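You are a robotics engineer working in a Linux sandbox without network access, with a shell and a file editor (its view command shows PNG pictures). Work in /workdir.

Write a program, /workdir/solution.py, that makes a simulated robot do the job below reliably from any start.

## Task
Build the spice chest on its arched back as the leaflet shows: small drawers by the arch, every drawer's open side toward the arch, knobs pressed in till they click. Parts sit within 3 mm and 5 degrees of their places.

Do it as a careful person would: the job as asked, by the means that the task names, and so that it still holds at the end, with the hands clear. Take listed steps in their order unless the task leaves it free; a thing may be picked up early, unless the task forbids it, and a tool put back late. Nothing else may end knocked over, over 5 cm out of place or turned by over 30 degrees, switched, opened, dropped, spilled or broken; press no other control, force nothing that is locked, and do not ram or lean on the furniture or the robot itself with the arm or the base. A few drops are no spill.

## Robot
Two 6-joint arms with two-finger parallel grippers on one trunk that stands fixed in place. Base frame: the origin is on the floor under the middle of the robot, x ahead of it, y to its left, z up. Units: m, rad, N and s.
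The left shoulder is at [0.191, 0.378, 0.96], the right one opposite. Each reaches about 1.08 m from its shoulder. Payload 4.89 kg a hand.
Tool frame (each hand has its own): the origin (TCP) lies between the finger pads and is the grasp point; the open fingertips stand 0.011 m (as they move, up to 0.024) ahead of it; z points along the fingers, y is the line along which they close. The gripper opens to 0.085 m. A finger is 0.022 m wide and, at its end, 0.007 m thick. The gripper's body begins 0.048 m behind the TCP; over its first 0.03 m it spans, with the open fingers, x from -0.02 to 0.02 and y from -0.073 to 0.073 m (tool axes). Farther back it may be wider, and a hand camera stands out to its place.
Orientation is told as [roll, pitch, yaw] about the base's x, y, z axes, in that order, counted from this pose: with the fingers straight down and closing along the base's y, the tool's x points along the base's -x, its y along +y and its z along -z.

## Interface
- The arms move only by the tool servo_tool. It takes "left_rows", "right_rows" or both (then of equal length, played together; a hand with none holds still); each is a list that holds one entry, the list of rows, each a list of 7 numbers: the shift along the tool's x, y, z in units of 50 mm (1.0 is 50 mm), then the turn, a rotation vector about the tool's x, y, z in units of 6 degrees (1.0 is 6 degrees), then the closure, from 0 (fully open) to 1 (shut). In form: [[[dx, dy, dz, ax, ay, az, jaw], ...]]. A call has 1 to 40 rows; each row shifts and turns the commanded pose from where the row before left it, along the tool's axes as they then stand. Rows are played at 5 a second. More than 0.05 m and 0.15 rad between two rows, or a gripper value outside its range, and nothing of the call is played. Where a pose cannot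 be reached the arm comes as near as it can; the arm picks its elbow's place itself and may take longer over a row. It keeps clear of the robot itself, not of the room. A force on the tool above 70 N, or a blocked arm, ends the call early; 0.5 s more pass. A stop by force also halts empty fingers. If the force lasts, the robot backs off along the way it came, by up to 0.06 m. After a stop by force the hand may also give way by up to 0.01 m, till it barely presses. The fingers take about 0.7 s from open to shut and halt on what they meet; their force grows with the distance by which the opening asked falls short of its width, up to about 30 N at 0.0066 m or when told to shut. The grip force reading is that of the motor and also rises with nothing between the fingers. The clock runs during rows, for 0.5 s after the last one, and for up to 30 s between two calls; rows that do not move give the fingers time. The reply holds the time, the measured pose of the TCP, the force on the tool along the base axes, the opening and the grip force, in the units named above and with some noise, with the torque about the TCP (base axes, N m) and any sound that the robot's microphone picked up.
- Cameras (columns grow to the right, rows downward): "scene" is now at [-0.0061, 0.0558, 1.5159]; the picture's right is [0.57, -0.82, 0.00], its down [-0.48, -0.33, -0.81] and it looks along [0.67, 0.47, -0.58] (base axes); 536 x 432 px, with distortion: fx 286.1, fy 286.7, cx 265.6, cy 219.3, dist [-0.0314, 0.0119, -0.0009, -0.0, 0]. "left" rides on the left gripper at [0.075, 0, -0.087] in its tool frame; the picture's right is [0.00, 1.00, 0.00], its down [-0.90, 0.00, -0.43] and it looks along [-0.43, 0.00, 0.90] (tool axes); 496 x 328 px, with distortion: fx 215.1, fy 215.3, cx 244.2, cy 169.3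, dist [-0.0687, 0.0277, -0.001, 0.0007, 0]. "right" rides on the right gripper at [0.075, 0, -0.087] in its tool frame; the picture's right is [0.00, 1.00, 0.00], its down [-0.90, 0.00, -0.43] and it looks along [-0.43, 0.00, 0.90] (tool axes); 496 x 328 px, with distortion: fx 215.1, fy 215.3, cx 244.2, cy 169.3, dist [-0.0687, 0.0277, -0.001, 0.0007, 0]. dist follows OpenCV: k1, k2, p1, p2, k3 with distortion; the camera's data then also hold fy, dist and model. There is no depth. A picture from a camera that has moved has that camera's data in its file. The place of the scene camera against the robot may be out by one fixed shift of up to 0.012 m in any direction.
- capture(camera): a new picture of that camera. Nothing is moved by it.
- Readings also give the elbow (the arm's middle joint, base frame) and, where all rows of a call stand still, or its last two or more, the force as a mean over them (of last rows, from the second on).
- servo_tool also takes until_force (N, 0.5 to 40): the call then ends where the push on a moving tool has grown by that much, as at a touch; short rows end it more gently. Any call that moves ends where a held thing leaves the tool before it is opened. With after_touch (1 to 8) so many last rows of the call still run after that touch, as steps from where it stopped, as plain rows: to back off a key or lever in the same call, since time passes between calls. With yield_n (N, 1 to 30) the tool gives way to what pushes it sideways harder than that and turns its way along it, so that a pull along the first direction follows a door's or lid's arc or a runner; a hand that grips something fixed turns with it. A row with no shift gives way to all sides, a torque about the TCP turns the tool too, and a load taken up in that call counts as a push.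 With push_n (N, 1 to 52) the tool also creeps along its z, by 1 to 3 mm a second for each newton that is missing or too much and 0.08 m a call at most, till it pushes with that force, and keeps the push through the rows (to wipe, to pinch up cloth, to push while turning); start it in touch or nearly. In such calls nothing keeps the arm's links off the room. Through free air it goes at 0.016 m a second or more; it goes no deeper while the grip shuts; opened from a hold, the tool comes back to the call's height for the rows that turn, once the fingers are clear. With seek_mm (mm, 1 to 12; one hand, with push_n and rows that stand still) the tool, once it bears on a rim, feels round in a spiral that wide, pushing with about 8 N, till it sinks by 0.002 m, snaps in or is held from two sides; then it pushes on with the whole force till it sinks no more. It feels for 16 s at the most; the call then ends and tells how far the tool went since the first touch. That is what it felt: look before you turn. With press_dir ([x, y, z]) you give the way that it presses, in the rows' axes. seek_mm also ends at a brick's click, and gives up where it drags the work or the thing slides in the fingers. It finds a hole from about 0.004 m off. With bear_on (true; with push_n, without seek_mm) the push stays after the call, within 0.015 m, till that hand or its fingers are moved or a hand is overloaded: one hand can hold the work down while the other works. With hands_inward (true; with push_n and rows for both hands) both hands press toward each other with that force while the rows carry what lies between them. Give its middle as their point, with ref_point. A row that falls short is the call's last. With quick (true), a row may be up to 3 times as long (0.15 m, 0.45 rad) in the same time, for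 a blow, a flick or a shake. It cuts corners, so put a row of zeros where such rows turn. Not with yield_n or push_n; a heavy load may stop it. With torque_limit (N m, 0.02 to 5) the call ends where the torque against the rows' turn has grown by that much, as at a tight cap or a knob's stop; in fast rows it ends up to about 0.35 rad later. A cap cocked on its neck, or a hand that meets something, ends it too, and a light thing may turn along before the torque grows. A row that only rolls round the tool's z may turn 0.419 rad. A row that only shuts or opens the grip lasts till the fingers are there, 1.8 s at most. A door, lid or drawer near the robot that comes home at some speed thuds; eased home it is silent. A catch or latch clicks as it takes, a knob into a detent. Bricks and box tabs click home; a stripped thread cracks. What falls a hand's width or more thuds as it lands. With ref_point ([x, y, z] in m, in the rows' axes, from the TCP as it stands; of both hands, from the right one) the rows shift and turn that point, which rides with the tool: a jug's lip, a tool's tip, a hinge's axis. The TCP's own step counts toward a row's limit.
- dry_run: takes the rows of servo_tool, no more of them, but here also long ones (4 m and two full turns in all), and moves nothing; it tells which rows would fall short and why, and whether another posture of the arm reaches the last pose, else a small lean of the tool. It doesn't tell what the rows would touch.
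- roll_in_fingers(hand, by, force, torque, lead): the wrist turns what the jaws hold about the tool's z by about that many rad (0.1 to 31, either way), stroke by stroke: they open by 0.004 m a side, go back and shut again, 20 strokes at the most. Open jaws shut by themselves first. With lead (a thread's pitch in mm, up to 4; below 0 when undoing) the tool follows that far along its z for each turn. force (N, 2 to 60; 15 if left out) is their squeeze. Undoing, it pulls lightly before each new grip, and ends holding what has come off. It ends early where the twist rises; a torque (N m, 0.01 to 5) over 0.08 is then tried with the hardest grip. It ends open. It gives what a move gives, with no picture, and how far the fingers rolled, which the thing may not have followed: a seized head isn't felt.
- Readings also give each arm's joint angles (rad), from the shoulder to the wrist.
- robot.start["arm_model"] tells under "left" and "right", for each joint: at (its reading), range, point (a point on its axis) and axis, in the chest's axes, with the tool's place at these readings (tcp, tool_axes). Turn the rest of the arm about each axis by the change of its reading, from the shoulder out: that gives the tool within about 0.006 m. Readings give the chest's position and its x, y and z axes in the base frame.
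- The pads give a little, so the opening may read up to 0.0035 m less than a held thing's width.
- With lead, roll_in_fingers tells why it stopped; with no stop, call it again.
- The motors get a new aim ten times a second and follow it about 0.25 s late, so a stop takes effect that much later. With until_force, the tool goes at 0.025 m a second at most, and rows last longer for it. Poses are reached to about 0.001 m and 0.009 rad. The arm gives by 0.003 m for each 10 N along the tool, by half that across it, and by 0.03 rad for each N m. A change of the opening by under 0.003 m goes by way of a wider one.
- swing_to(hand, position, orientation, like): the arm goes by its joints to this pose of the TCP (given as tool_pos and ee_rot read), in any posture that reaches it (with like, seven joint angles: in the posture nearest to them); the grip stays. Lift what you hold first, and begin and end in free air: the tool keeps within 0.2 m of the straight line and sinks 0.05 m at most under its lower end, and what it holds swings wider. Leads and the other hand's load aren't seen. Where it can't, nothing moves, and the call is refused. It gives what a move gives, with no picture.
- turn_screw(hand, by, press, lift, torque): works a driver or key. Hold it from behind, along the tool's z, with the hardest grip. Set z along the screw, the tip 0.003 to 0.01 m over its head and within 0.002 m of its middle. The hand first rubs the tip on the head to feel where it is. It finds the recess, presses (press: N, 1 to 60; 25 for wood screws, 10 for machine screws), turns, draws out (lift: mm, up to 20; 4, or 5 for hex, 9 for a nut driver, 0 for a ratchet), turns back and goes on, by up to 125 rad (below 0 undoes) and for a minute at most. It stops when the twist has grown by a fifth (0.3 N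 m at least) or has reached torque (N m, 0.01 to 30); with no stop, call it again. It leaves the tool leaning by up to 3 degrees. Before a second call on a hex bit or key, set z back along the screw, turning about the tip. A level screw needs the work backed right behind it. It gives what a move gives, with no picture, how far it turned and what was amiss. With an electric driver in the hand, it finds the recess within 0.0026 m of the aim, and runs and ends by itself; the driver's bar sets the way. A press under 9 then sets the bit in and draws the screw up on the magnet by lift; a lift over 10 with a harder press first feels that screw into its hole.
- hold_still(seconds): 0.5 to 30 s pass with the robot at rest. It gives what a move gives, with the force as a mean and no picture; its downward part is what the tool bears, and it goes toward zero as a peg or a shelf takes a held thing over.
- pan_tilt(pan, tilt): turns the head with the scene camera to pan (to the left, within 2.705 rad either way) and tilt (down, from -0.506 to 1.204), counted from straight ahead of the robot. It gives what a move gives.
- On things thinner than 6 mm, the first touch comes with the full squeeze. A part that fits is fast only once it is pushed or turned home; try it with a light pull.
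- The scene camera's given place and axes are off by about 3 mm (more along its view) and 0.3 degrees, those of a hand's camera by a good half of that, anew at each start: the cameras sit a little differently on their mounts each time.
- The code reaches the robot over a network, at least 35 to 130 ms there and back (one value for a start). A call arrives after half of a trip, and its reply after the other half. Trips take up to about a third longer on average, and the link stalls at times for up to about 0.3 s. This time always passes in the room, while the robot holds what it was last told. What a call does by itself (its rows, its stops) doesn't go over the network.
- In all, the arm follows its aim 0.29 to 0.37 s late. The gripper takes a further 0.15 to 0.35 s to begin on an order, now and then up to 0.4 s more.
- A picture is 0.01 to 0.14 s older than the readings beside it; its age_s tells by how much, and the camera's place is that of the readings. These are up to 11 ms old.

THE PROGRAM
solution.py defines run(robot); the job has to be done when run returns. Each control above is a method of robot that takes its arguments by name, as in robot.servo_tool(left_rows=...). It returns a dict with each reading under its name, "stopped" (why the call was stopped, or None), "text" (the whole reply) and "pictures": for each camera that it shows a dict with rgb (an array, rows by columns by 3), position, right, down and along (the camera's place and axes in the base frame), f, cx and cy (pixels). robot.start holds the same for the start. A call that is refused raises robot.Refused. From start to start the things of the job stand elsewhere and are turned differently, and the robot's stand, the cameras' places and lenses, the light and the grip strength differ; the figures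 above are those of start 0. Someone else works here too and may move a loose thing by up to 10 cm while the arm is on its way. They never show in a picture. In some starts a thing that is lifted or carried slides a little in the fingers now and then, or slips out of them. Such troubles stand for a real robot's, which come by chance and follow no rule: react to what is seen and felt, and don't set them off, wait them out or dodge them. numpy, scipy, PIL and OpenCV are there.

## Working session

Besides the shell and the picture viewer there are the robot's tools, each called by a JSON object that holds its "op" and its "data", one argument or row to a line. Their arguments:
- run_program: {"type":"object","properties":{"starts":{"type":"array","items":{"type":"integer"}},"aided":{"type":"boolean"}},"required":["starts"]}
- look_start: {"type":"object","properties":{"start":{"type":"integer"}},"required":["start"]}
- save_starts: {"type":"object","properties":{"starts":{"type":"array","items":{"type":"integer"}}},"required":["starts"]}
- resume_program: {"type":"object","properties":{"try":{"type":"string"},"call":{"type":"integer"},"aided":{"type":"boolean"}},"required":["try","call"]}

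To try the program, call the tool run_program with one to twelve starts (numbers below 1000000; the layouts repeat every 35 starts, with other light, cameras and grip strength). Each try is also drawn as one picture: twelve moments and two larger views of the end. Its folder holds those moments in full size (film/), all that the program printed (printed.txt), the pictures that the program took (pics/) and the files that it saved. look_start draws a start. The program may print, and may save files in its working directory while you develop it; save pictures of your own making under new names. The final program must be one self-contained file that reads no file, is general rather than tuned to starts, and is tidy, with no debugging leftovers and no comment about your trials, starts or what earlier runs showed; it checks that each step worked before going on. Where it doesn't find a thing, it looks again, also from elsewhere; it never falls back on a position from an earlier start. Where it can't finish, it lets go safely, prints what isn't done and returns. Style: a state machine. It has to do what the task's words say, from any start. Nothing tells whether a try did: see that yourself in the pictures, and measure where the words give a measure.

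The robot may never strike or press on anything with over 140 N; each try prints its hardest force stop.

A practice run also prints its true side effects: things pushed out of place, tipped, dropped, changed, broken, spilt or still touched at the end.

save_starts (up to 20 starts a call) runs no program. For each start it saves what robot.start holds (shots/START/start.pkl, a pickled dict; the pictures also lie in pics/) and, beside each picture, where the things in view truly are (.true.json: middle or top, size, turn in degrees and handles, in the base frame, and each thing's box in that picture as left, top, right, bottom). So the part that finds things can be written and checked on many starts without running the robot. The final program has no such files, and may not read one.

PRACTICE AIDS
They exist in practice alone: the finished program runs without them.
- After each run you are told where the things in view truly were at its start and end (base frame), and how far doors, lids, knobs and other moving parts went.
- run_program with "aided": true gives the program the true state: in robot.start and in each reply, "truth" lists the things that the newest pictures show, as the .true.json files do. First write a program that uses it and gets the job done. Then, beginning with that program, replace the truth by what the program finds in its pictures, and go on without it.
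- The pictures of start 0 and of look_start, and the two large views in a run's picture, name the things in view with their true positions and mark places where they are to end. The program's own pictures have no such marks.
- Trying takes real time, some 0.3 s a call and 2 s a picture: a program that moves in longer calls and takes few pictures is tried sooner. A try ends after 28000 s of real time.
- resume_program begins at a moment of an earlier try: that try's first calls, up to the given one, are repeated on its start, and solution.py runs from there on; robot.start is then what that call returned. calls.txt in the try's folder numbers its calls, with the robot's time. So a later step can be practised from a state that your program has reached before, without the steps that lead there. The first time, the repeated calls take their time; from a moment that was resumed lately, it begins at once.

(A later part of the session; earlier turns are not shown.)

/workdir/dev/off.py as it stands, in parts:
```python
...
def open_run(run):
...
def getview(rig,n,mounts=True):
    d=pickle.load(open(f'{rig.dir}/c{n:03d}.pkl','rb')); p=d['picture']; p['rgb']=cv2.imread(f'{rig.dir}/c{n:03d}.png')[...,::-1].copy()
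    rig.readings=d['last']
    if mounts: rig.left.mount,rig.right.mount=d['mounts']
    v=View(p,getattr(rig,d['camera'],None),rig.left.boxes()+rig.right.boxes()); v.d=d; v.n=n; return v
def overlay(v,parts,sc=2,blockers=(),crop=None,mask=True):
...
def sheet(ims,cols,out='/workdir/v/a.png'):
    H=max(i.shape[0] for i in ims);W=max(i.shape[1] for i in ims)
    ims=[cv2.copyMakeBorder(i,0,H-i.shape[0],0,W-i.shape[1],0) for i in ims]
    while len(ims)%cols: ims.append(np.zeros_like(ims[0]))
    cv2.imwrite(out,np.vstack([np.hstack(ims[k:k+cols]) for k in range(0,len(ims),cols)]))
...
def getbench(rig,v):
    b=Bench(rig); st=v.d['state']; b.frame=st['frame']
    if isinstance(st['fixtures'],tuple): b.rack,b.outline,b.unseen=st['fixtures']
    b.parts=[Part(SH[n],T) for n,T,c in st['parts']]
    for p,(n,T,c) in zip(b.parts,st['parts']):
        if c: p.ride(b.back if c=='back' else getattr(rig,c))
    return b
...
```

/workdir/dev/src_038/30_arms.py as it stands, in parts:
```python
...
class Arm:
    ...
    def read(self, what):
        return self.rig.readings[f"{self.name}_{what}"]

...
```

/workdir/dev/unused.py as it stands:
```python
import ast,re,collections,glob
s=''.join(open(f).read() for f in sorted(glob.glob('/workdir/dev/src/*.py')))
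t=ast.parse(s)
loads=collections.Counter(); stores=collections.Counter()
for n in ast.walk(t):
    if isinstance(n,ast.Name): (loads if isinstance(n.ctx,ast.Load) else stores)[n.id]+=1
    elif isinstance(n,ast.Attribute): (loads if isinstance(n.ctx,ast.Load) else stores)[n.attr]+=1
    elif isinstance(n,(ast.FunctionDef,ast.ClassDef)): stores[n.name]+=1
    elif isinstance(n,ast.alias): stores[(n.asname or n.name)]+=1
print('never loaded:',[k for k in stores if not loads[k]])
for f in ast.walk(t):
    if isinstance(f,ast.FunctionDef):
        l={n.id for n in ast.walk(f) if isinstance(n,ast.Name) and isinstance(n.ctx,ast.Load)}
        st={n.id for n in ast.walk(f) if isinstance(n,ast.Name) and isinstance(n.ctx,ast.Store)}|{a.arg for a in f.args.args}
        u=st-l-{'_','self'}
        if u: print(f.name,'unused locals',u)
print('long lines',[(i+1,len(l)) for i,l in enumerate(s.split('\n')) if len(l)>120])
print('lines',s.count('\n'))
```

```bash
cd /workdir && cat > dev/ev_moved.py <<'E'
exec(open('/workdir/dev/off.py').read())
ims=[]
for run,n in (('042_start155',260),('042_start159',289),('042_start161',282)):
    rig=open_run(run); v=getview(rig,n); b=getbench(rig,v)
    ims.append(overlay(v,b.parts,sc=1.5))
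sheet(ims,2)
E
python3 dev/ev_moved.py
```

```text
(no output)
```

View /workdir/v/a.png

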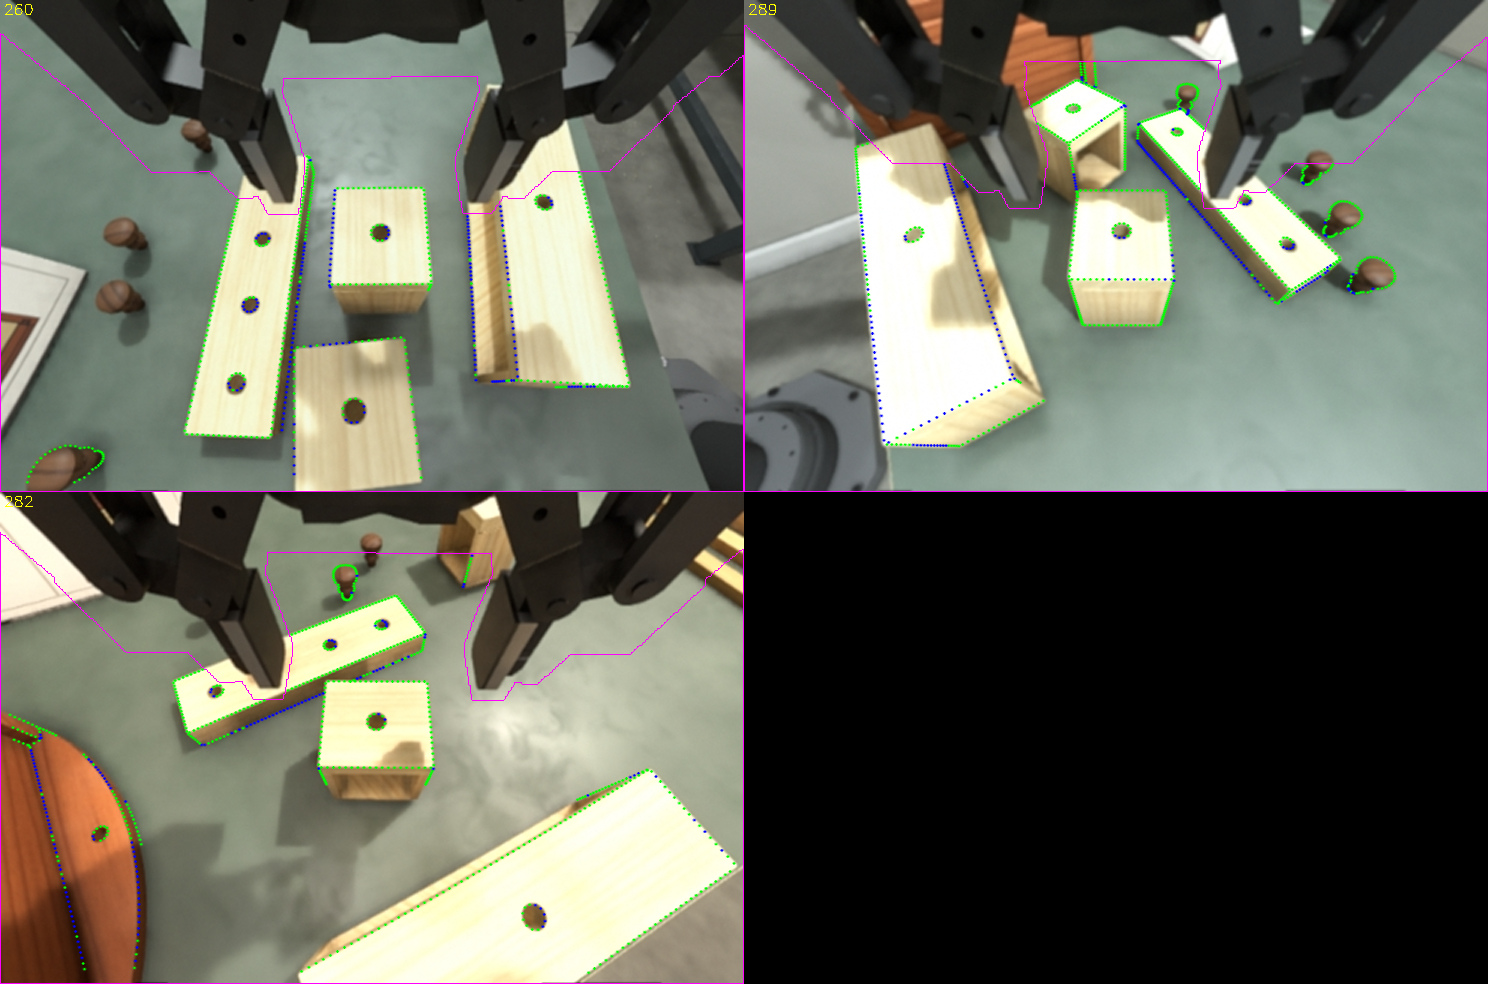

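{"op": "run_program", "data": {
  "starts": [167,168,169,170,171,172,173,174,175,176,177,178]
}}

```text
start 167: the program ran to its end; ended at 913 s after 512 calls; force stops 0; side effects: none; picture: runs/043_start167/film.png
truly, at the start (base frame, m): arched chest back middle [0.833, 0.029, 0.75], turned -86.0 degrees; chest side middle [0.655, 0.262, 0.781], turned -180.0 degrees; chest side middle [0.7, 0.262, 0.781], turned -180.0 degrees; plain dovetailed board middle [0.745, 0.262, 0.781], turned -90.0 degrees; grooved dovetailed board middle [0.79, 0.262, 0.781], turned -90.0 degrees; chest shelf board middle [0.835, 0.262, 0.781], turned -90.0 degrees; chest divider middle [0.88, 0.307, 0.781], turned 0.0 degrees; chest divider middle [0.88, 0.217, 0.781], turned 0.0 degrees; wide spice drawer middle [0.644, -0.221, 0.775], turned -87.0 degrees; small spice drawer middle [0.73, -0.137, 0.775], turned 154.0 degrees; small spice drawer middle [0.776, -0.234, 0.775], turned 171.0 degrees; small spice drawer middle [0.68, -0.375, 0.775], turned 5.0 degrees; walnut drawer knob middle [0.883, -0.141, 0.755], turned -145.0 degrees; walnut drawer knob middle [0.942, -0.226, 0.755], turned -118.0 degrees; walnut drawer knob middle [0.913, -0.291, 0.755], turned 179.0 degrees; walnut drawer knob middle [0.839, -0.337, 0.755], turned 157.0 degrees
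truly, at the end (base frame, m): arched chest back middle [0.791, 0.012, 0.75], turned -85.0 degrees; chest side middle [0.783, -0.089, 0.784], turned 95.0 degrees; chest side middle [0.765, 0.111, 0.784], turned -85.0 degrees; plain dovetailed board middle [0.713, 0.005, 0.784], turned 95.0 degrees; grooved dovetailed board middle [0.836, 0.017, 0.784], turned -85.0 degrees; chest shelf board middle [0.774, 0.011, 0.784], turned -85.0 degrees; chest divider middle [0.801, 0.047, 0.784], turned -85.0 degrees; chest divider middle [0.808, -0.019, 0.784], turned 95.0 degrees; wide spice drawer middle [0.744, 0.009, 0.784], turned -85.0 degrees; small spice drawer middle [0.81, -0.051, 0.784], turned -85.0 degrees; small spice drawer middle [0.805, 0.014, 0.784], turned -85.0 degrees; small spice drawer middle [0.799, 0.079, 0.784], turned -85.0 degrees; walnut drawer knob middle [0.81, -0.051, 0.824], turned -140.0 degrees; walnut drawer knob middle [0.744, 0.009, 0.824], turned -113.0 degrees; walnut drawer knob middle [0.805, 0.014, 0.824], turned -175.0 degrees; walnut drawer knob middle [0.799, 0.079, 0.824], turned 163.0 degrees
carry: the right arm stopped in row 7 (right hand): the held thing left the tool; the commanded pose is now the measured one
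hand_over: the right arm stopped in row 8 (right hand): the held thing left the tool; the commanded pose is now the measured one
The spice chest is built.

start 168: the program ran to its end; ended at 892 s after 491 calls; force stops 0; side effects: none; picture: runs/043_start168/film.png
truly, at the start (base frame, m): arched chest back middle [0.78, 0.045, 0.75], turned -90.0 degrees; chest side middle [0.655, 0.312, 0.781], turned -180.0 degrees; chest side middle [0.7, 0.312, 0.781], turned -180.0 degrees; plain dovetailed board middle [0.745, 0.312, 0.781], turned -90.0 degrees; grooved dovetailed board middle [0.79, 0.312, 0.781], turned -90.0 degrees; chest shelf board middle [0.835, 0.312, 0.781], turned -90.0 degrees; chest divider middle [0.88, 0.357, 0.781], turned 0.0 degrees; chest divider middle [0.88, 0.267, 0.781], turned 0.0 degrees; wide spice drawer middle [0.67, -0.251, 0.775], turned -91.0 degrees; small spice drawer middle [0.636, 0.006, 0.775], turned -73.0 degrees; small spice drawer middle [0.763, -0.219, 0.775], turned -31.0 degrees; small spice drawer middle [0.698, -0.398, 0.775], turned 95.0 degrees; walnut drawer knob middle [0.935, -0.161, 0.755], turned 51.0 degrees; walnut drawer knob middle [0.845, -0.175, 0.767], turned -91.0 degrees; walnut drawer knob middle [0.906, -0.225, 0.755], turned -124.0 degrees; walnut drawer knob middle [0.859, -0.33, 0.755], turned 103.0 degrees
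truly, at the end (base frame, m): arched chest back middle [0.78, 0.045, 0.75], turned -90.0 degrees; chest side middle [0.763, -0.055, 0.784], turned 90.0 degrees; chest side middle [0.763, 0.145, 0.784], turned -90.0 degrees; plain dovetailed board middle [0.7, 0.044, 0.784], turned -90.0 degrees; grooved dovetailed board middle [0.825, 0.044, 0.784], turned -90.0 degrees; chest shelf board middle [0.763, 0.044, 0.784], turned -90.0 degrees; chest divider middle [0.793, 0.077, 0.784], turned -90.0 degrees; chest divider middle [0.794, 0.012, 0.784], turned 90.0 degrees; wide spice drawer middle [0.732, 0.045, 0.784], turned -90.0 degrees; small spice drawer middle [0.793, 0.11, 0.784], turned -90.0 degrees; small spice drawer middle [0.793, 0.044, 0.784], turned -90.0 degrees; small spice drawer middle [0.794, -0.021, 0.784], turned -91.0 degrees; walnut drawer knob middle [0.732, 0.045, 0.824], turned 53.0 degrees; walnut drawer knob middle [0.793, 0.11, 0.824], turned -91.0 degrees; walnut drawer knob middle [0.793, 0.044, 0.824], turned -124.0 degrees; walnut drawer knob middle [0.794, -0.021, 0.824], turned 105.0 degrees
pick: the fingers did not close on the small drawer
carry: the right arm stopped in row 11 (right hand): the held thing left the tool; the commanded pose is now the measured one
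slide_home: the small drawer slipped from the fingers
The spice chest is built.

start 169: the program ran to its end; ended at 851 s after 481 calls; force stops 0; side effects: none; picture: runs/043_start169/film.png
truly, at the start (base frame, m): arched chest back middle [0.821, -0.017, 0.75], turned -88.0 degrees; chest side middle [0.655, 0.262, 0.781], turned -180.0 degrees; chest side middle [0.7, 0.262, 0.781], turned -180.0 degrees; plain dovetailed board middle [0.745, 0.262, 0.781], turned -90.0 degrees; grooved dovetailed board middle [0.79, 0.262, 0.781], turned -90.0 degrees; chest shelf board middle [0.835, 0.262, 0.781], turned -90.0 degrees; chest divider middle [0.88, 0.307, 0.781], turned 0.0 degrees; chest divider middle [0.88, 0.217, 0.781], turned 0.0 degrees; wide spice drawer middle [0.662, -0.288, 0.775], turned -90.0 degrees; small spice drawer middle [0.67, -0.1, 0.775], turned -123.0 degrees; small spice drawer middle [0.771, -0.201, 0.775], turned 92.0 degrees; small spice drawer middle [0.767, -0.342, 0.775], turned -102.0 degrees; walnut drawer knob middle [0.958, -0.149, 0.755], turned 156.0 degrees; walnut drawer knob middle [0.913, -0.225, 0.755], turned 117.0 degrees; walnut drawer knob middle [0.81, -0.275, 0.749], turned -98.0 degrees; walnut drawer knob middle [0.952, -0.355, 0.755], turned -133.0 degrees
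truly, at the end (base frame, m): arched chest back middle [0.801, 0.013, 0.75], turned -93.0 degrees; chest side middle [0.779, -0.086, 0.784], turned 87.0 degrees; chest side middle [0.788, 0.114, 0.784], turned -93.0 degrees; plain dovetailed board middle [0.721, 0.016, 0.784], turned -93.0 degrees; grooved dovetailed board middle [0.846, 0.011, 0.784], turned -93.0 degrees; chest shelf board middle [0.783, 0.014, 0.784], turned -93.0 degrees; chest divider middle [0.813, -0.021, 0.784], turned -93.0 degrees; chest divider middle [0.816, 0.045, 0.784], turned 87.0 degrees; wide spice drawer middle [0.753, 0.015, 0.784], turned -93.0 degrees; small spice drawer middle [0.818, 0.077, 0.784], turned -93.0 degrees; small spice drawer middle [0.815, 0.013, 0.784], turned -93.0 degrees; small spice drawer middle [0.811, -0.054, 0.784], turned -93.0 degrees; walnut drawer knob middle [0.815, 0.013, 0.824], turned 153.0 degrees; walnut drawer knob middle [0.811, -0.054, 0.824], turned 114.0 degrees; walnut drawer knob middle [0.818, 0.077, 0.824], turned 33.0 degrees; walnut drawer knob middle [0.753, 0.015, 0.824], turned -136.0 degrees
draw_near: the arched back is no longer where it was
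The spice chest is built.

start 170: the program ran to its end; ended at 930 s after 503 calls; force stops 0; side effects: none; picture: runs/043_start170/film.png
truly, at the start (base frame, m): arched chest back middle [0.769, 0.072, 0.75], turned -91.0 degrees; chest side middle [0.655, 0.312, 0.781], turned -180.0 degrees; chest side middle [0.7, 0.312, 0.781], turned -180.0 degrees; plain dovetailed board middle [0.745, 0.312, 0.781], turned -90.0 degrees; grooved dovetailed board middle [0.79, 0.312, 0.781], turned -90.0 degrees; chest shelf board middle [0.835, 0.312, 0.781], turned -90.0 degrees; chest divider middle [0.88, 0.357, 0.781], turned 0.0 degrees; chest divider middle [0.88, 0.267, 0.781], turned 0.0 degrees; wide spice drawer middle [0.663, -0.163, 0.775], turned -79.0 degrees; small spice drawer middle [0.77, -0.12, 0.775], turned -124.0 degrees; small spice drawer middle [0.773, -0.237, 0.775], turned 78.0 degrees; small spice drawer middle [0.731, -0.343, 0.775], turned 99.0 degrees; walnut drawer knob middle [0.857, -0.092, 0.748], turned 16.0 degrees; walnut drawer knob middle [0.901, -0.236, 0.755], turned 12.0 degrees; walnut drawer knob middle [0.933, -0.295, 0.755], turned -180.0 degrees; walnut drawer knob middle [0.858, -0.35, 0.755], turned 76.0 degrees
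truly, at the end (base frame, m): arched chest back middle [0.769, 0.071, 0.75], turned -91.0 degrees; chest side middle [0.75, -0.029, 0.784], turned 89.0 degrees; chest side middle [0.754, 0.171, 0.784], turned -91.0 degrees; plain dovetailed board middle [0.689, 0.072, 0.784], turned -91.0 degrees; grooved dovetailed board middle [0.814, 0.071, 0.784], turned -91.0 degrees; chest shelf board middle [0.752, 0.072, 0.784], turned -91.0 degrees; chest divider middle [0.783, 0.104, 0.784], turned 89.0 degrees; chest divider middle [0.783, 0.038, 0.784], turned 89.0 degrees; wide spice drawer middle [0.721, 0.072, 0.784], turned -91.0 degrees; small spice drawer middle [0.781, 0.006, 0.784], turned -90.0 degrees; small spice drawer middle [0.783, 0.071, 0.784], turned -91.0 degrees; small spice drawer middle [0.785, 0.136, 0.784], turned -91.0 degrees; walnut drawer knob middle [0.781, 0.006, 0.824], turned -78.0 degrees; walnut drawer knob middle [0.783, 0.071, 0.824], turned 10.0 degrees; walnut drawer knob middle [0.721, 0.072, 0.824], turned 179.0 degrees; walnut drawer knob middle [0.785, 0.136, 0.824], turned -13.0 degrees
The spice chest is built.

start 171: the program ran to its end; ended at 824 s after 460 calls; force stops 0; side effects: none; picture: runs/043_start171/film.png
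truly, at the start (base frame, m): arched chest back middle [0.823, 0.121, 0.75], turned -85.0 degrees; chest side middle [0.655, 0.362, 0.781], turned -180.0 degrees; chest side middle [0.7, 0.362, 0.781], turned -180.0 degrees; plain dovetailed board middle [0.745, 0.362, 0.781], turned -90.0 degrees; grooved dovetailed board middle [0.79, 0.362, 0.781], turned -90.0 degrees; chest shelf board middle [0.835, 0.362, 0.781], turned -90.0 degrees; chest divider middle [0.88, 0.407, 0.781], turned 0.0 degrees; chest divider middle [0.88, 0.317, 0.781], turned 0.0 degrees; wide spice drawer middle [0.644, -0.162, 0.775], turned -86.0 degrees; small spice drawer middle [0.736, -0.068, 0.775], turned 27.0 degrees; small spice drawer middle [0.752, -0.185, 0.775], turned 116.0 degrees; small spice drawer middle [0.733, -0.329, 0.775], turned 102.0 degrees; walnut drawer knob middle [0.962, -0.114, 0.755], turned 135.0 degrees; walnut drawer knob middle [0.911, -0.154, 0.755], turned -134.0 degrees; walnut drawer knob middle [0.819, -0.201, 0.755], turned 70.0 degrees; walnut drawer knob middle [0.936, -0.276, 0.755], turned 15.0 degrees
truly, at the end (base frame, m): arched chest back middle [0.703, 0.105, 0.75], turned -84.0 degrees; chest side middle [0.695, 0.004, 0.784], turned 96.0 degrees; chest side middle [0.676, 0.204, 0.784], turned -84.0 degrees; plain dovetailed board middle [0.623, 0.098, 0.784], turned 96.0 degrees; grooved dovetailed board middle [0.748, 0.11, 0.784], turned -84.0 degrees; chest shelf board middle [0.685, 0.104, 0.784], turned -84.0 degrees; chest divider middle [0.712, 0.139, 0.784], turned -84.0 degrees; chest divider middle [0.72, 0.075, 0.784], turned 96.0 degrees; wide spice drawer middle [0.655, 0.102, 0.784], turned -84.0 degrees; small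 spice drawer middle [0.723, 0.043, 0.784], turned -84.0 degrees; small spice drawer middle [0.717, 0.107, 0.784], turned -85.0 degrees; small spice drawer middle [0.709, 0.172, 0.784], turned -84.0 degrees; walnut drawer knob middle [0.655, 0.102, 0.824], turned 119.0 degrees; walnut drawer knob middle [0.723, 0.043, 0.824], turned -128.0 degrees; walnut drawer knob middle [0.709, 0.172, 0.824], turned 76.0 degrees; walnut drawer knob middle [0.717, 0.107, 0.824], turned 20.0 degrees
pick: the fingers did not close on the small drawer
The spice chest is built.

start 172: the program ran to its end; ended at 917 s after 508 calls; force stops 0; side effects: none; picture: runs/043_start172/film.png
truly, at the start (base frame, m): arched chest back middle [0.803, -0.037, 0.75], turned -70.0 degrees; chest side middle [0.655, 0.212, 0.781], turned -180.0 degrees; chest side middle [0.7, 0.212, 0.781], turned -180.0 degrees; plain dovetailed board middle [0.745, 0.212, 0.781], turned -90.0 degrees; grooved dovetailed board middle [0.79, 0.212, 0.781], turned -90.0 degrees; chest shelf board middle [0.835, 0.212, 0.781], turned -90.0 degrees; chest divider middle [0.88, 0.257, 0.781], turned 0.0 degrees; chest divider middle [0.88, 0.167, 0.781], turned 0.0 degrees; wide spice drawer middle [0.678, -0.324, 0.775], turned -81.0 degrees; small spice drawer middle [0.784, -0.219, 0.775], turned -100.0 degrees; small spice drawer middle [0.775, -0.358, 0.775], turned 87.0 degrees; small spice drawer middle [0.81, -0.52, 0.775], turned -9.0 degrees; walnut drawer knob middle [0.934, -0.215, 0.755], turned 95.0 degrees; walnut drawer knob middle [0.859, -0.277, 0.767], turned -90.0 degrees; walnut drawer knob middle [0.817, -0.321, 0.748], turned 75.0 degrees; walnut drawer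 knob middle [0.916, -0.395, 0.755], turned 162.0 degrees
truly, at the end (base frame, m): arched chest back middle [0.72, -0.05, 0.75], turned -70.0 degrees; chest side middle [0.738, -0.15, 0.784], turned 110.0 degrees; chest side middle [0.671, 0.038, 0.784], turned -70.0 degrees; plain dovetailed board middle [0.646, -0.077, 0.784], turned -70.0 degrees; grooved dovetailed board middle [0.763, -0.035, 0.784], turned -70.0 degrees; chest shelf board middle [0.705, -0.056, 0.784], turned -70.0 degrees; chest divider middle [0.722, -0.015, 0.784], turned -70.0 degrees; chest divider middle [0.744, -0.077, 0.784], turned -70.0 degrees; wide spice drawer middle [0.677, -0.066, 0.784], turned -70.0 degrees; small spice drawer middle [0.756, -0.107, 0.784], turned -70.0 degrees; small spice drawer middle [0.711, 0.016, 0.784], turned -70.0 degrees; small spice drawer middle [0.734, -0.047, 0.784], turned -70.0 degrees; walnut drawer knob middle [0.677, -0.066, 0.824], turned 94.0 degrees; walnut drawer knob middle [0.756, -0.107, 0.824], turned -92.0 degrees; walnut drawer knob middle [0.711, 0.016, 0.824], turned -11.0 degrees; walnut drawer knob middle [0.734, -0.047, 0.824], turned 160.0 degrees
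pick: the fingers did not close on the small drawer
The spice chest is built.

start 173: the program ran to its end; ended at 785 s after 430 calls; force stops 0; side effects: none; picture: runs/043_start173/film.png
truly, at the start (base frame, m): arched chest back middle [0.738, 0.023, 0.75], turned -15.0 degrees; chest side middle [0.655, 0.262, 0.781], turned -180.0 degrees; chest side middle [0.7, 0.262, 0.781], turned -180.0 degrees; plain dovetailed board middle [0.745, 0.262, 0.781], turned -90.0 degrees; grooved dovetailed board middle [0.79, 0.262, 0.781], turned -90.0 degrees; chest shelf board middle [0.835, 0.262, 0.781], turned -90.0 degrees; chest divider middle [0.88, 0.307, 0.781], turned 0.0 degrees; chest divider middle [0.88, 0.217, 0.781], turned 0.0 degrees; wide spice drawer middle [0.675, -0.319, 0.775], turned -86.0 degrees; small spice drawer middle [0.684, -0.158, 0.775], turned -125.0 degrees; small spice drawer middle [0.748, -0.265, 0.775], turned 85.0 degrees; small spice drawer middle [0.756, -0.387, 0.775], turned -101.0 degrees; walnut drawer knob middle [0.906, -0.2, 0.755], turned 47.0 degrees; walnut drawer knob middle [0.97, -0.23, 0.755], turned 148.0 degrees; walnut drawer knob middle [0.901, -0.291, 0.755], turned 45.0 degrees; walnut drawer knob middle [0.879, -0.352, 0.755], turned 131.0 degrees
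truly, at the end (base frame, m): arched chest back middle [0.737, 0.021, 0.75], turned -14.0 degrees; chest side middle [0.83, -0.021, 0.784], turned 166.0 degrees; chest side middle [0.636, 0.029, 0.784], turned -14.0 degrees; plain dovetailed board middle [0.718, -0.056, 0.784], turned 166.0 degrees; grooved dovetailed board middle [0.748, 0.064, 0.784], turned -14.0 degrees; chest shelf board middle [0.733, 0.004, 0.784], turned -14.0 degrees; chest divider middle [0.772, 0.026, 0.784], turned -14.0 degrees; chest divider middle [0.709, 0.042, 0.784], turned 166.0 degrees; wide spice drawer middle [0.726, -0.025, 0.784], turned -14.0 degrees; small spice drawer middle [0.677, 0.049, 0.784], turned -15.0 degrees; small spice drawer middle [0.804, 0.018, 0.784], turned -14.0 degrees; small spice drawer middle [0.741, 0.034, 0.784], turned -14.0 degrees; walnut drawer knob middle [0.741, 0.034, 0.824], turned 55.0 degrees; walnut drawer knob middle [0.726, -0.025, 0.824], turned 155.0 degrees; walnut drawer knob middle [0.804, 0.018, 0.824], turned 54.0 degrees; walnut drawer knob middle [0.677, 0.049, 0.824], turned 139.0 degrees
The spice chest is built.

start 174: the program ran to its end; ended at 864 s after 491 calls; force stops 0; side effects: none; picture: runs/043_start174/film.png
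truly, at the start (base frame, m): arched chest back middle [0.807, 0.007, 0.75], turned -89.0 degrees; chest side middle [0.655, 0.262, 0.781], turned -180.0 degrees; chest side middle [0.7, 0.262, 0.781], turned -180.0 degrees; plain dovetailed board middle [0.745, 0.262, 0.781], turned -90.0 degrees; grooved dovetailed board middle [0.79, 0.262, 0.781], turned -90.0 degrees; chest shelf board middle [0.835, 0.262, 0.781], turned -90.0 degrees; chest divider middle [0.88, 0.307, 0.781], turned 0.0 degrees; chest divider middle [0.88, 0.217, 0.781], turned 0.0 degrees; wide spice drawer middle [0.659, -0.233, 0.775], turned -92.0 degrees; small spice drawer middle [0.768, -0.166, 0.775], turned 139.0 degrees; small spice drawer middle [0.759, -0.291, 0.775], turned 108.0 degrees; small spice drawer middle [0.77, -0.447, 0.775], turned 145.0 degrees; walnut drawer knob middle [0.915, -0.185, 0.755], turned -97.0 degrees; walnut drawer knob middle [0.753, -0.247, 0.748], turned 92.0 degrees; walnut drawer knob middle [0.902, -0.31, 0.755], turned -103.0 degrees; walnut drawer knob middle [0.881, -0.421, 0.755], turned 136.0 degrees
truly, at the end (base frame, m): arched chest back middle [0.716, 0.004, 0.75], turned -89.0 degrees; chest side middle [0.701, -0.096, 0.784], turned 91.0 degrees; chest side middle [0.696, 0.104, 0.784], turned -89.0 degrees; plain dovetailed board middle [0.636, 0.003, 0.784], turned 92.0 degrees; grooved dovetailed board middle [0.761, 0.005, 0.784], turned -88.0 degrees; chest shelf board middle [0.698, 0.003, 0.784], turned -89.0 degrees; chest divider middle [0.728, 0.037, 0.784], turned 91.0 degrees; chest divider middle [0.73, -0.029, 0.784], turned -89.0 degrees; wide spice drawer middle [0.669, 0.003, 0.784], turned -88.0 degrees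; small spice drawer middle [0.73, -0.062, 0.784], turned -89.0 degrees; small spice drawer middle [0.727, 0.069, 0.784], turned -89.0 degrees; small spice drawer middle [0.73, 0.005, 0.784], turned -89.0 degrees; walnut drawer knob middle [0.669, 0.003, 0.824], turned -95.0 degrees; walnut drawer knob middle [0.727, 0.069, 0.824], turned 75.0 degrees; walnut drawer knob middle [0.73, 0.005, 0.824], turned -101.0 degrees; walnut drawer knob middle [0.73, -0.062, 0.824], turned 136.0 degrees
carry: the side slipped from the fingers
carry: the right arm stopped in row 7 (right hand): the held thing left the tool; the commanded pose is now the measured one
The spice chest is built.

start 175: the program ran to its end; ended at 857 s after 476 calls; force stops 0; side effects: none; picture: runs/043_start175/film.png
truly, at the start (base frame, m): arched chest back middle [0.61, 0.475, 0.75], turned 50.0 degrees; chest side middle [0.349, 0.578, 0.781], turned -135.0 degrees; chest side middle [0.381, 0.609, 0.781], turned -135.0 degrees; plain dovetailed board middle [0.412, 0.641, 0.781], turned -45.0 degrees; grooved dovetailed board middle [0.444, 0.673, 0.781], turned -45.0 degrees; chest shelf board middle [0.476, 0.705, 0.781], turned -45.0 degrees; chest divider middle [0.476, 0.769, 0.781], turned 45.0 degrees; chest divider middle [0.54, 0.705, 0.781], turned 45.0 degrees; wide spice drawer middle [0.771, 0.153, 0.775], turned 116.0 degrees; small spice drawer middle [0.682, 0.311, 0.775], turned 74.0 degrees; small spice drawer middle [0.786, 0.293, 0.775], turned 126.0 degrees; small spice drawer middle [0.938, 0.171, 0.775], turned -26.0 degrees; walnut drawer knob middle [0.863, 0.466, 0.755], turned -72.0 degrees; walnut drawer knob middle [0.835,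 0.317, 0.748], turned -45.0 degrees; walnut drawer knob middle [0.933, 0.359, 0.755], turned 51.0 degrees; walnut drawer knob middle [0.979, 0.262, 0.755], turned -82.0 degrees
truly, at the end (base frame, m): arched chest back middle [0.612, 0.475, 0.75], turned 49.0 degrees; chest side middle [0.559, 0.388, 0.784], turned 50.0 degrees; chest side middle [0.69, 0.539, 0.784], turned -131.0 degrees; plain dovetailed board middle [0.672, 0.423, 0.784], turned -131.0 degrees; grooved dovetailed board middle [0.578, 0.504, 0.784], turned 49.0 degrees; chest shelf board middle [0.625, 0.463, 0.784], turned 49.0 degrees; chest divider middle [0.58, 0.458, 0.784], turned -131.0 degrees; chest divider middle [0.623, 0.508, 0.784], turned -131.0 degrees; wide spice drawer middle [0.649, 0.443, 0.784], turned 49.0 degrees; small spice drawer middle [0.558, 0.434, 0.784], turned 49.0 degrees; small spice drawer middle [0.645, 0.533, 0.784], turned 49.0 degrees; small spice drawer middle [0.602, 0.483, 0.784], turned 49.0 degrees; walnut drawer knob middle [0.602, 0.483, 0.824], turned -141.0 degrees; walnut drawer knob middle [0.649, 0.443, 0.824], turned -75.0 degrees; walnut drawer knob middle [0.645, 0.533, 0.824], turned 57.0 degrees; walnut drawer knob middle [0.558, 0.434, 0.824], turned -55.0 degrees
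The spice chest is built.

start 176: the program ran to its end; ended at 906 s after 464 calls; force stops 0; side effects: none; picture: runs/043_start176/film.png
truly, at the start (base frame, m): arched chest back middle [0.89, -0.028, 0.75], turned -93.0 degrees; chest side middle [0.705, 0.212, 0.781], turned -180.0 degrees; chest side middle [0.75, 0.212, 0.781], turned -180.0 degrees; plain dovetailed board middle [0.795, 0.212, 0.781], turned -90.0 degrees; grooved dovetailed board middle [0.84, 0.212, 0.781], turned -90.0 degrees; chest shelf board middle [0.885, 0.212, 0.781], turned -90.0 degrees; chest divider middle [0.93, 0.257, 0.781], turned 0.0 degrees; chest divider middle [0.93, 0.167, 0.781], turned 0.0 degrees; wide spice drawer middle [0.697, -0.328, 0.775], turned -98.0 degrees; small spice drawer middle [0.694, -0.13, 0.775], turned -69.0 degrees; small spice drawer middle [0.863, -0.188, 0.775], turned -81.0 degrees; small spice drawer middle [0.698, -0.508, 0.775], turned -95.0 degrees; walnut drawer knob middle [0.991, -0.241, 0.755], turned -110.0 degrees; walnut drawer knob middle [0.953, -0.273, 0.755], turned -77.0 degrees; walnut drawer knob middle [0.859, -0.381, 0.755], turned -34.0 degrees; walnut drawer knob middle [0.936, -0.426, 0.755], turned -75.0 degrees
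truly, at the end (base frame, m): arched chest back middle [0.74, -0.026, 0.75], turned -94.0 degrees; chest side middle [0.717, -0.125, 0.784], turned 86.0 degrees; chest side middle [0.73, 0.075, 0.784], turned -94.0 degrees; plain dovetailed board middle [0.661, -0.021, 0.784], turned 86.0 degrees; grooved dovetailed board middle [0.785, -0.029, 0.784], turned -94.0 degrees; chest shelf board middle [0.723, -0.025, 0.784], turned -94.0 degrees; chest divider middle [0.756, 0.006, 0.784], turned -94.0 degrees; chest divider middle [0.751, -0.06, 0.784], turned -94.0 degrees; wide spice drawer middle [0.693, -0.022, 0.784], turned -94.0 degrees; small spice drawer middle [0.749, -0.091, 0.784], turned -94.0 degrees; small spice drawer middle [0.754, -0.027, 0.784], turned -94.0 degrees; small spice drawer middle [0.758, 0.039, 0.784], turned -94.0 degrees; walnut drawer knob middle [0.693, -0.022, 0.824], turned -114.0 degrees; walnut drawer knob middle [0.754, -0.027, 0.824], turned -82.0 degrees; walnut drawer knob middle [0.758, 0.039, 0.824], turned -38.0 degrees; walnut drawer knob middle [0.749, -0.091, 0.824], turned -82.0 degrees
The spice chest is built.

start 177: the program ran to its end; ended at 854 s after 451 calls; force stops 0; side effects: none; picture: runs/043_start177/film.png
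truly, at the start (base frame, m): arched chest back middle [0.892, -0.006, 0.75], turned -76.0 degrees; chest side middle [0.705, 0.262, 0.781], turned -180.0 degrees; chest side middle [0.75, 0.262, 0.781], turned -180.0 degrees; plain dovetailed board middle [0.795, 0.262, 0.781], turned -90.0 degrees; grooved dovetailed board middle [0.84, 0.262, 0.781], turned -90.0 degrees; chest shelf board middle [0.885, 0.262, 0.781], turned -90.0 degrees; chest divider middle [0.93, 0.307, 0.781], turned 0.0 degrees; chest divider middle [0.93, 0.217, 0.781], turned 0.0 degrees; wide spice drawer middle [0.707, -0.241, 0.775], turned -103.0 degrees; small spice drawer middle [0.807, -0.186, 0.775], turned -96.0 degrees; small spice drawer middle [0.823, -0.277, 0.775], turned 120.0 degrees; small spice drawer middle [0.824, -0.389, 0.775], turned -85.0 degrees; walnut drawer knob middle [0.95, -0.211, 0.755], turned -75.0 degrees; walnut drawer knob middle [0.952, -0.263, 0.755], turned -123.0 degrees; walnut drawer knob middle [0.907, -0.285, 0.767], turned -90.0 degrees; walnut drawer knob middle [0.888, -0.4, 0.755], turned -95.0 degrees
truly, at the end (base frame, m): arched chest back middle [0.772, 0.011, 0.75], turned -76.0 degrees; chest side middle [0.78, -0.091, 0.784], turned 104.0 degrees; chest side middle [0.732, 0.104, 0.784], turned -76.0 degrees; plain dovetailed board middle [0.696, -0.008, 0.784], turned 104.0 degrees; grooved dovetailed board middle [0.816, 0.022, 0.784], turned -76.0 degrees; chest shelf board middle [0.756, 0.007, 0.784], turned -76.0 degrees; chest divider middle [0.778, 0.046, 0.784], turned 104.0 degrees; chest divider middle [0.793, -0.018, 0.784], turned 104.0 degrees; wide spice drawer middle [0.727, -0.001, 0.784], turned -76.0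 degrees; small spice drawer middle [0.77, 0.079, 0.784], turned -76.0 degrees; small spice drawer middle [0.802, -0.05, 0.784], turned -76.0 degrees; small spice drawer middle [0.786, 0.013, 0.784], turned -76.0 degrees; walnut drawer knob middle [0.786, 0.013, 0.824], turned -84.0 degrees; walnut drawer knob middle [0.727, -0.001, 0.824], turned -131.0 degrees; walnut drawer knob middle [0.802, -0.05, 0.824], turned -99.0 degrees; walnut drawer knob middle [0.77, 0.079, 0.824], turned -102.0 degrees
The spice chest is built.

start 178: the program ran to its end; ended at 897 s after 477 calls; force stops 0; side effects: none; picture: runs/043_start178/film.png
truly, at the start (base frame, m): arched chest back middle [0.888, 0.063, 0.75], turned -3.0 degrees; chest side middle [0.705, 0.312, 0.781], turned -180.0 degrees; chest side middle [0.75, 0.312, 0.781], turned -180.0 degrees; plain dovetailed board middle [0.795, 0.312, 0.781], turned -90.0 degrees; grooved dovetailed board middle [0.84, 0.312, 0.781], turned -90.0 degrees; chest shelf board middle [0.885, 0.312, 0.781], turned -90.0 degrees; chest divider middle [0.93, 0.357, 0.781], turned 0.0 degrees; chest divider middle [0.93, 0.267, 0.781], turned 0.0 degrees; wide spice drawer middle [0.702, -0.193, 0.775], turned -96.0 degrees; small spice drawer middle [0.703, 0.006, 0.775], turned -81.0 degrees; small spice drawer middle [0.821, -0.192, 0.775], turned 177.0 degrees; small spice drawer middle [0.802, -0.338, 0.775], turned 152.0 degrees; walnut drawer knob middle [0.965, -0.111, 0.755], turned 159.0 degrees; walnut drawer knob middle [0.977, -0.16, 0.755], turned -118.0 degrees; walnut drawer knob middle [0.865, -0.27, 0.755], turned 96.0 degrees; walnut drawer knob middle [0.938, -0.348, 0.755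], turned -9.0 degrees
truly, at the end (base frame, m): arched chest back middle [0.769, 0.075, 0.75], turned -4.0 degrees; chest side middle [0.868, 0.052, 0.784], turned 176.0 degrees; chest side middle [0.668, 0.065, 0.784], turned -4.0 degrees; plain dovetailed board middle [0.764, -0.004, 0.784], turned 176.0 degrees; grooved dovetailed board middle [0.772, 0.12, 0.784], turned -4.0 degrees; chest shelf board middle [0.769, 0.058, 0.784], turned -4.0 degrees; chest divider middle [0.738, 0.09, 0.784], turned -4.0 degrees; chest divider middle [0.803, 0.086, 0.784], turned -4.0 degrees; wide spice drawer middle [0.767, 0.028, 0.784], turned -4.0 degrees; small spice drawer middle [0.704, 0.093, 0.784], turned -4.0 degrees; small spice drawer middle [0.77, 0.09, 0.784], turned -4.0 degrees; small spice drawer middle [0.835, 0.084, 0.784], turned -3.0 degrees; walnut drawer knob middle [0.77, 0.09, 0.824], turned 155.0 degrees; walnut drawer knob middle [0.767, 0.028, 0.824], turned -121.0 degrees; walnut drawer knob middle [0.704, 0.093, 0.824], turned 92.0 degrees; walnut drawer knob middle [0.835, 0.084, 0.824], turned -14.0 degrees
pick: the small drawer slipped from the fingers
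The spice chest is built.
```

```bash
cd /workdir; cat dev/final.sh; sh dev/final.sh; python3 dev/unused.py; wc -l solution.py; md5sum solution.py; sed -n 1,40p solution.py; grep -nE "open\(|pickle|log\(|imwrite|imread|import " solution.py; grep -nE "#|\"\"\"" solution.py | grep -iE "start [0-9]|run [0-9]|trial|earlier|debug|tried" ; ls runs/043_start178 | grep -vE '^(c|s)[0-9]+' 
```

```text
#!/bin/sh
cd /workdir && cat dev/src/*.py > solution.py && python3 -c "import solution"
never loaded: ['_']
match_silhouette unused locals {'score'}
edges_from unused locals {'eye'}
consider unused locals {'best', 'seen'}
long lines []
lines 2431
2431 solution.py
e43ee8fa4edf299bc990b20d445de3a0  solution.py
"""Builds the spice chest on its arched back, in the leaflet's order: sides, dovetailed boards,
shelf, dividers, drawers, knobs.

The hand cameras find the parts by fitting models of their edges to the pictures. One hand then
puts each part in while the other one watches. The states are the methods of `Assembly`:

    locate -> calibrate -> survey -> choose
    choose -> make_room -> draw_near                    the back is slid within reach
    choose -> select -> pick -> dispatch                the next part is taken up
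    select -> nudge                                     if it lies where the fingers have no room
    dispatch -> hand_over | set_down                    if its grip will not do for building
    dispatch -> carry -> align -> enter -> slide_home -> check
    choose -> survey | inspect | press                  if a part is lost, in doubt or not down
    any state -> recover -> choose                      after a step that did not work out
    choose -> withdraw                                  the end
"""

import functools
import itertools
from collections import Counter, namedtuple

import cv2
import numpy as np
from scipy.linalg import block_diag
from scipy.optimize import linear_sum_assignment
from scipy.spatial.transform import Rotation

# --------------------------------------------------------------------------------------
# Geometry. A pose is a 4 x 4 matrix; a box is a pose and three half sizes.
# --------------------------------------------------------------------------------------

MM = 0.001
X, Y, UP = np.eye(3)
SIGNS = np.array(list(itertools.product((-1.0, 1.0), repeat=3)))


def norm(v):
    return np.linalg.norm(v, axis=-1)


18:import functools
19:import itertools
20:from collections import Counter, namedtuple
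22:import cv2
23:import numpy as np
24:from scipy.linalg import block_diag
25:from scipy.optimize import linear_sum_assignment
26:from scipy.spatial.transform import Rotation
617:        self.tones = np.log(cv2.GaussianBlur(self.rgb, (0, 0), 0.6) + 6)
1156:        image = cv2.GaussianBlur(np.log(sample(view.rgb, uv) + 20), (0, 0), 0.6)
1355:    shades = [np.median(np.log(sample(view.rgb, uv)[zone == k, 1] + 6)) for k in range(5) if (zone == k).sum() > 8]
calls.txt
film
film.png
first.pkl
log.txt
pics
printed.txt
solution.py
```

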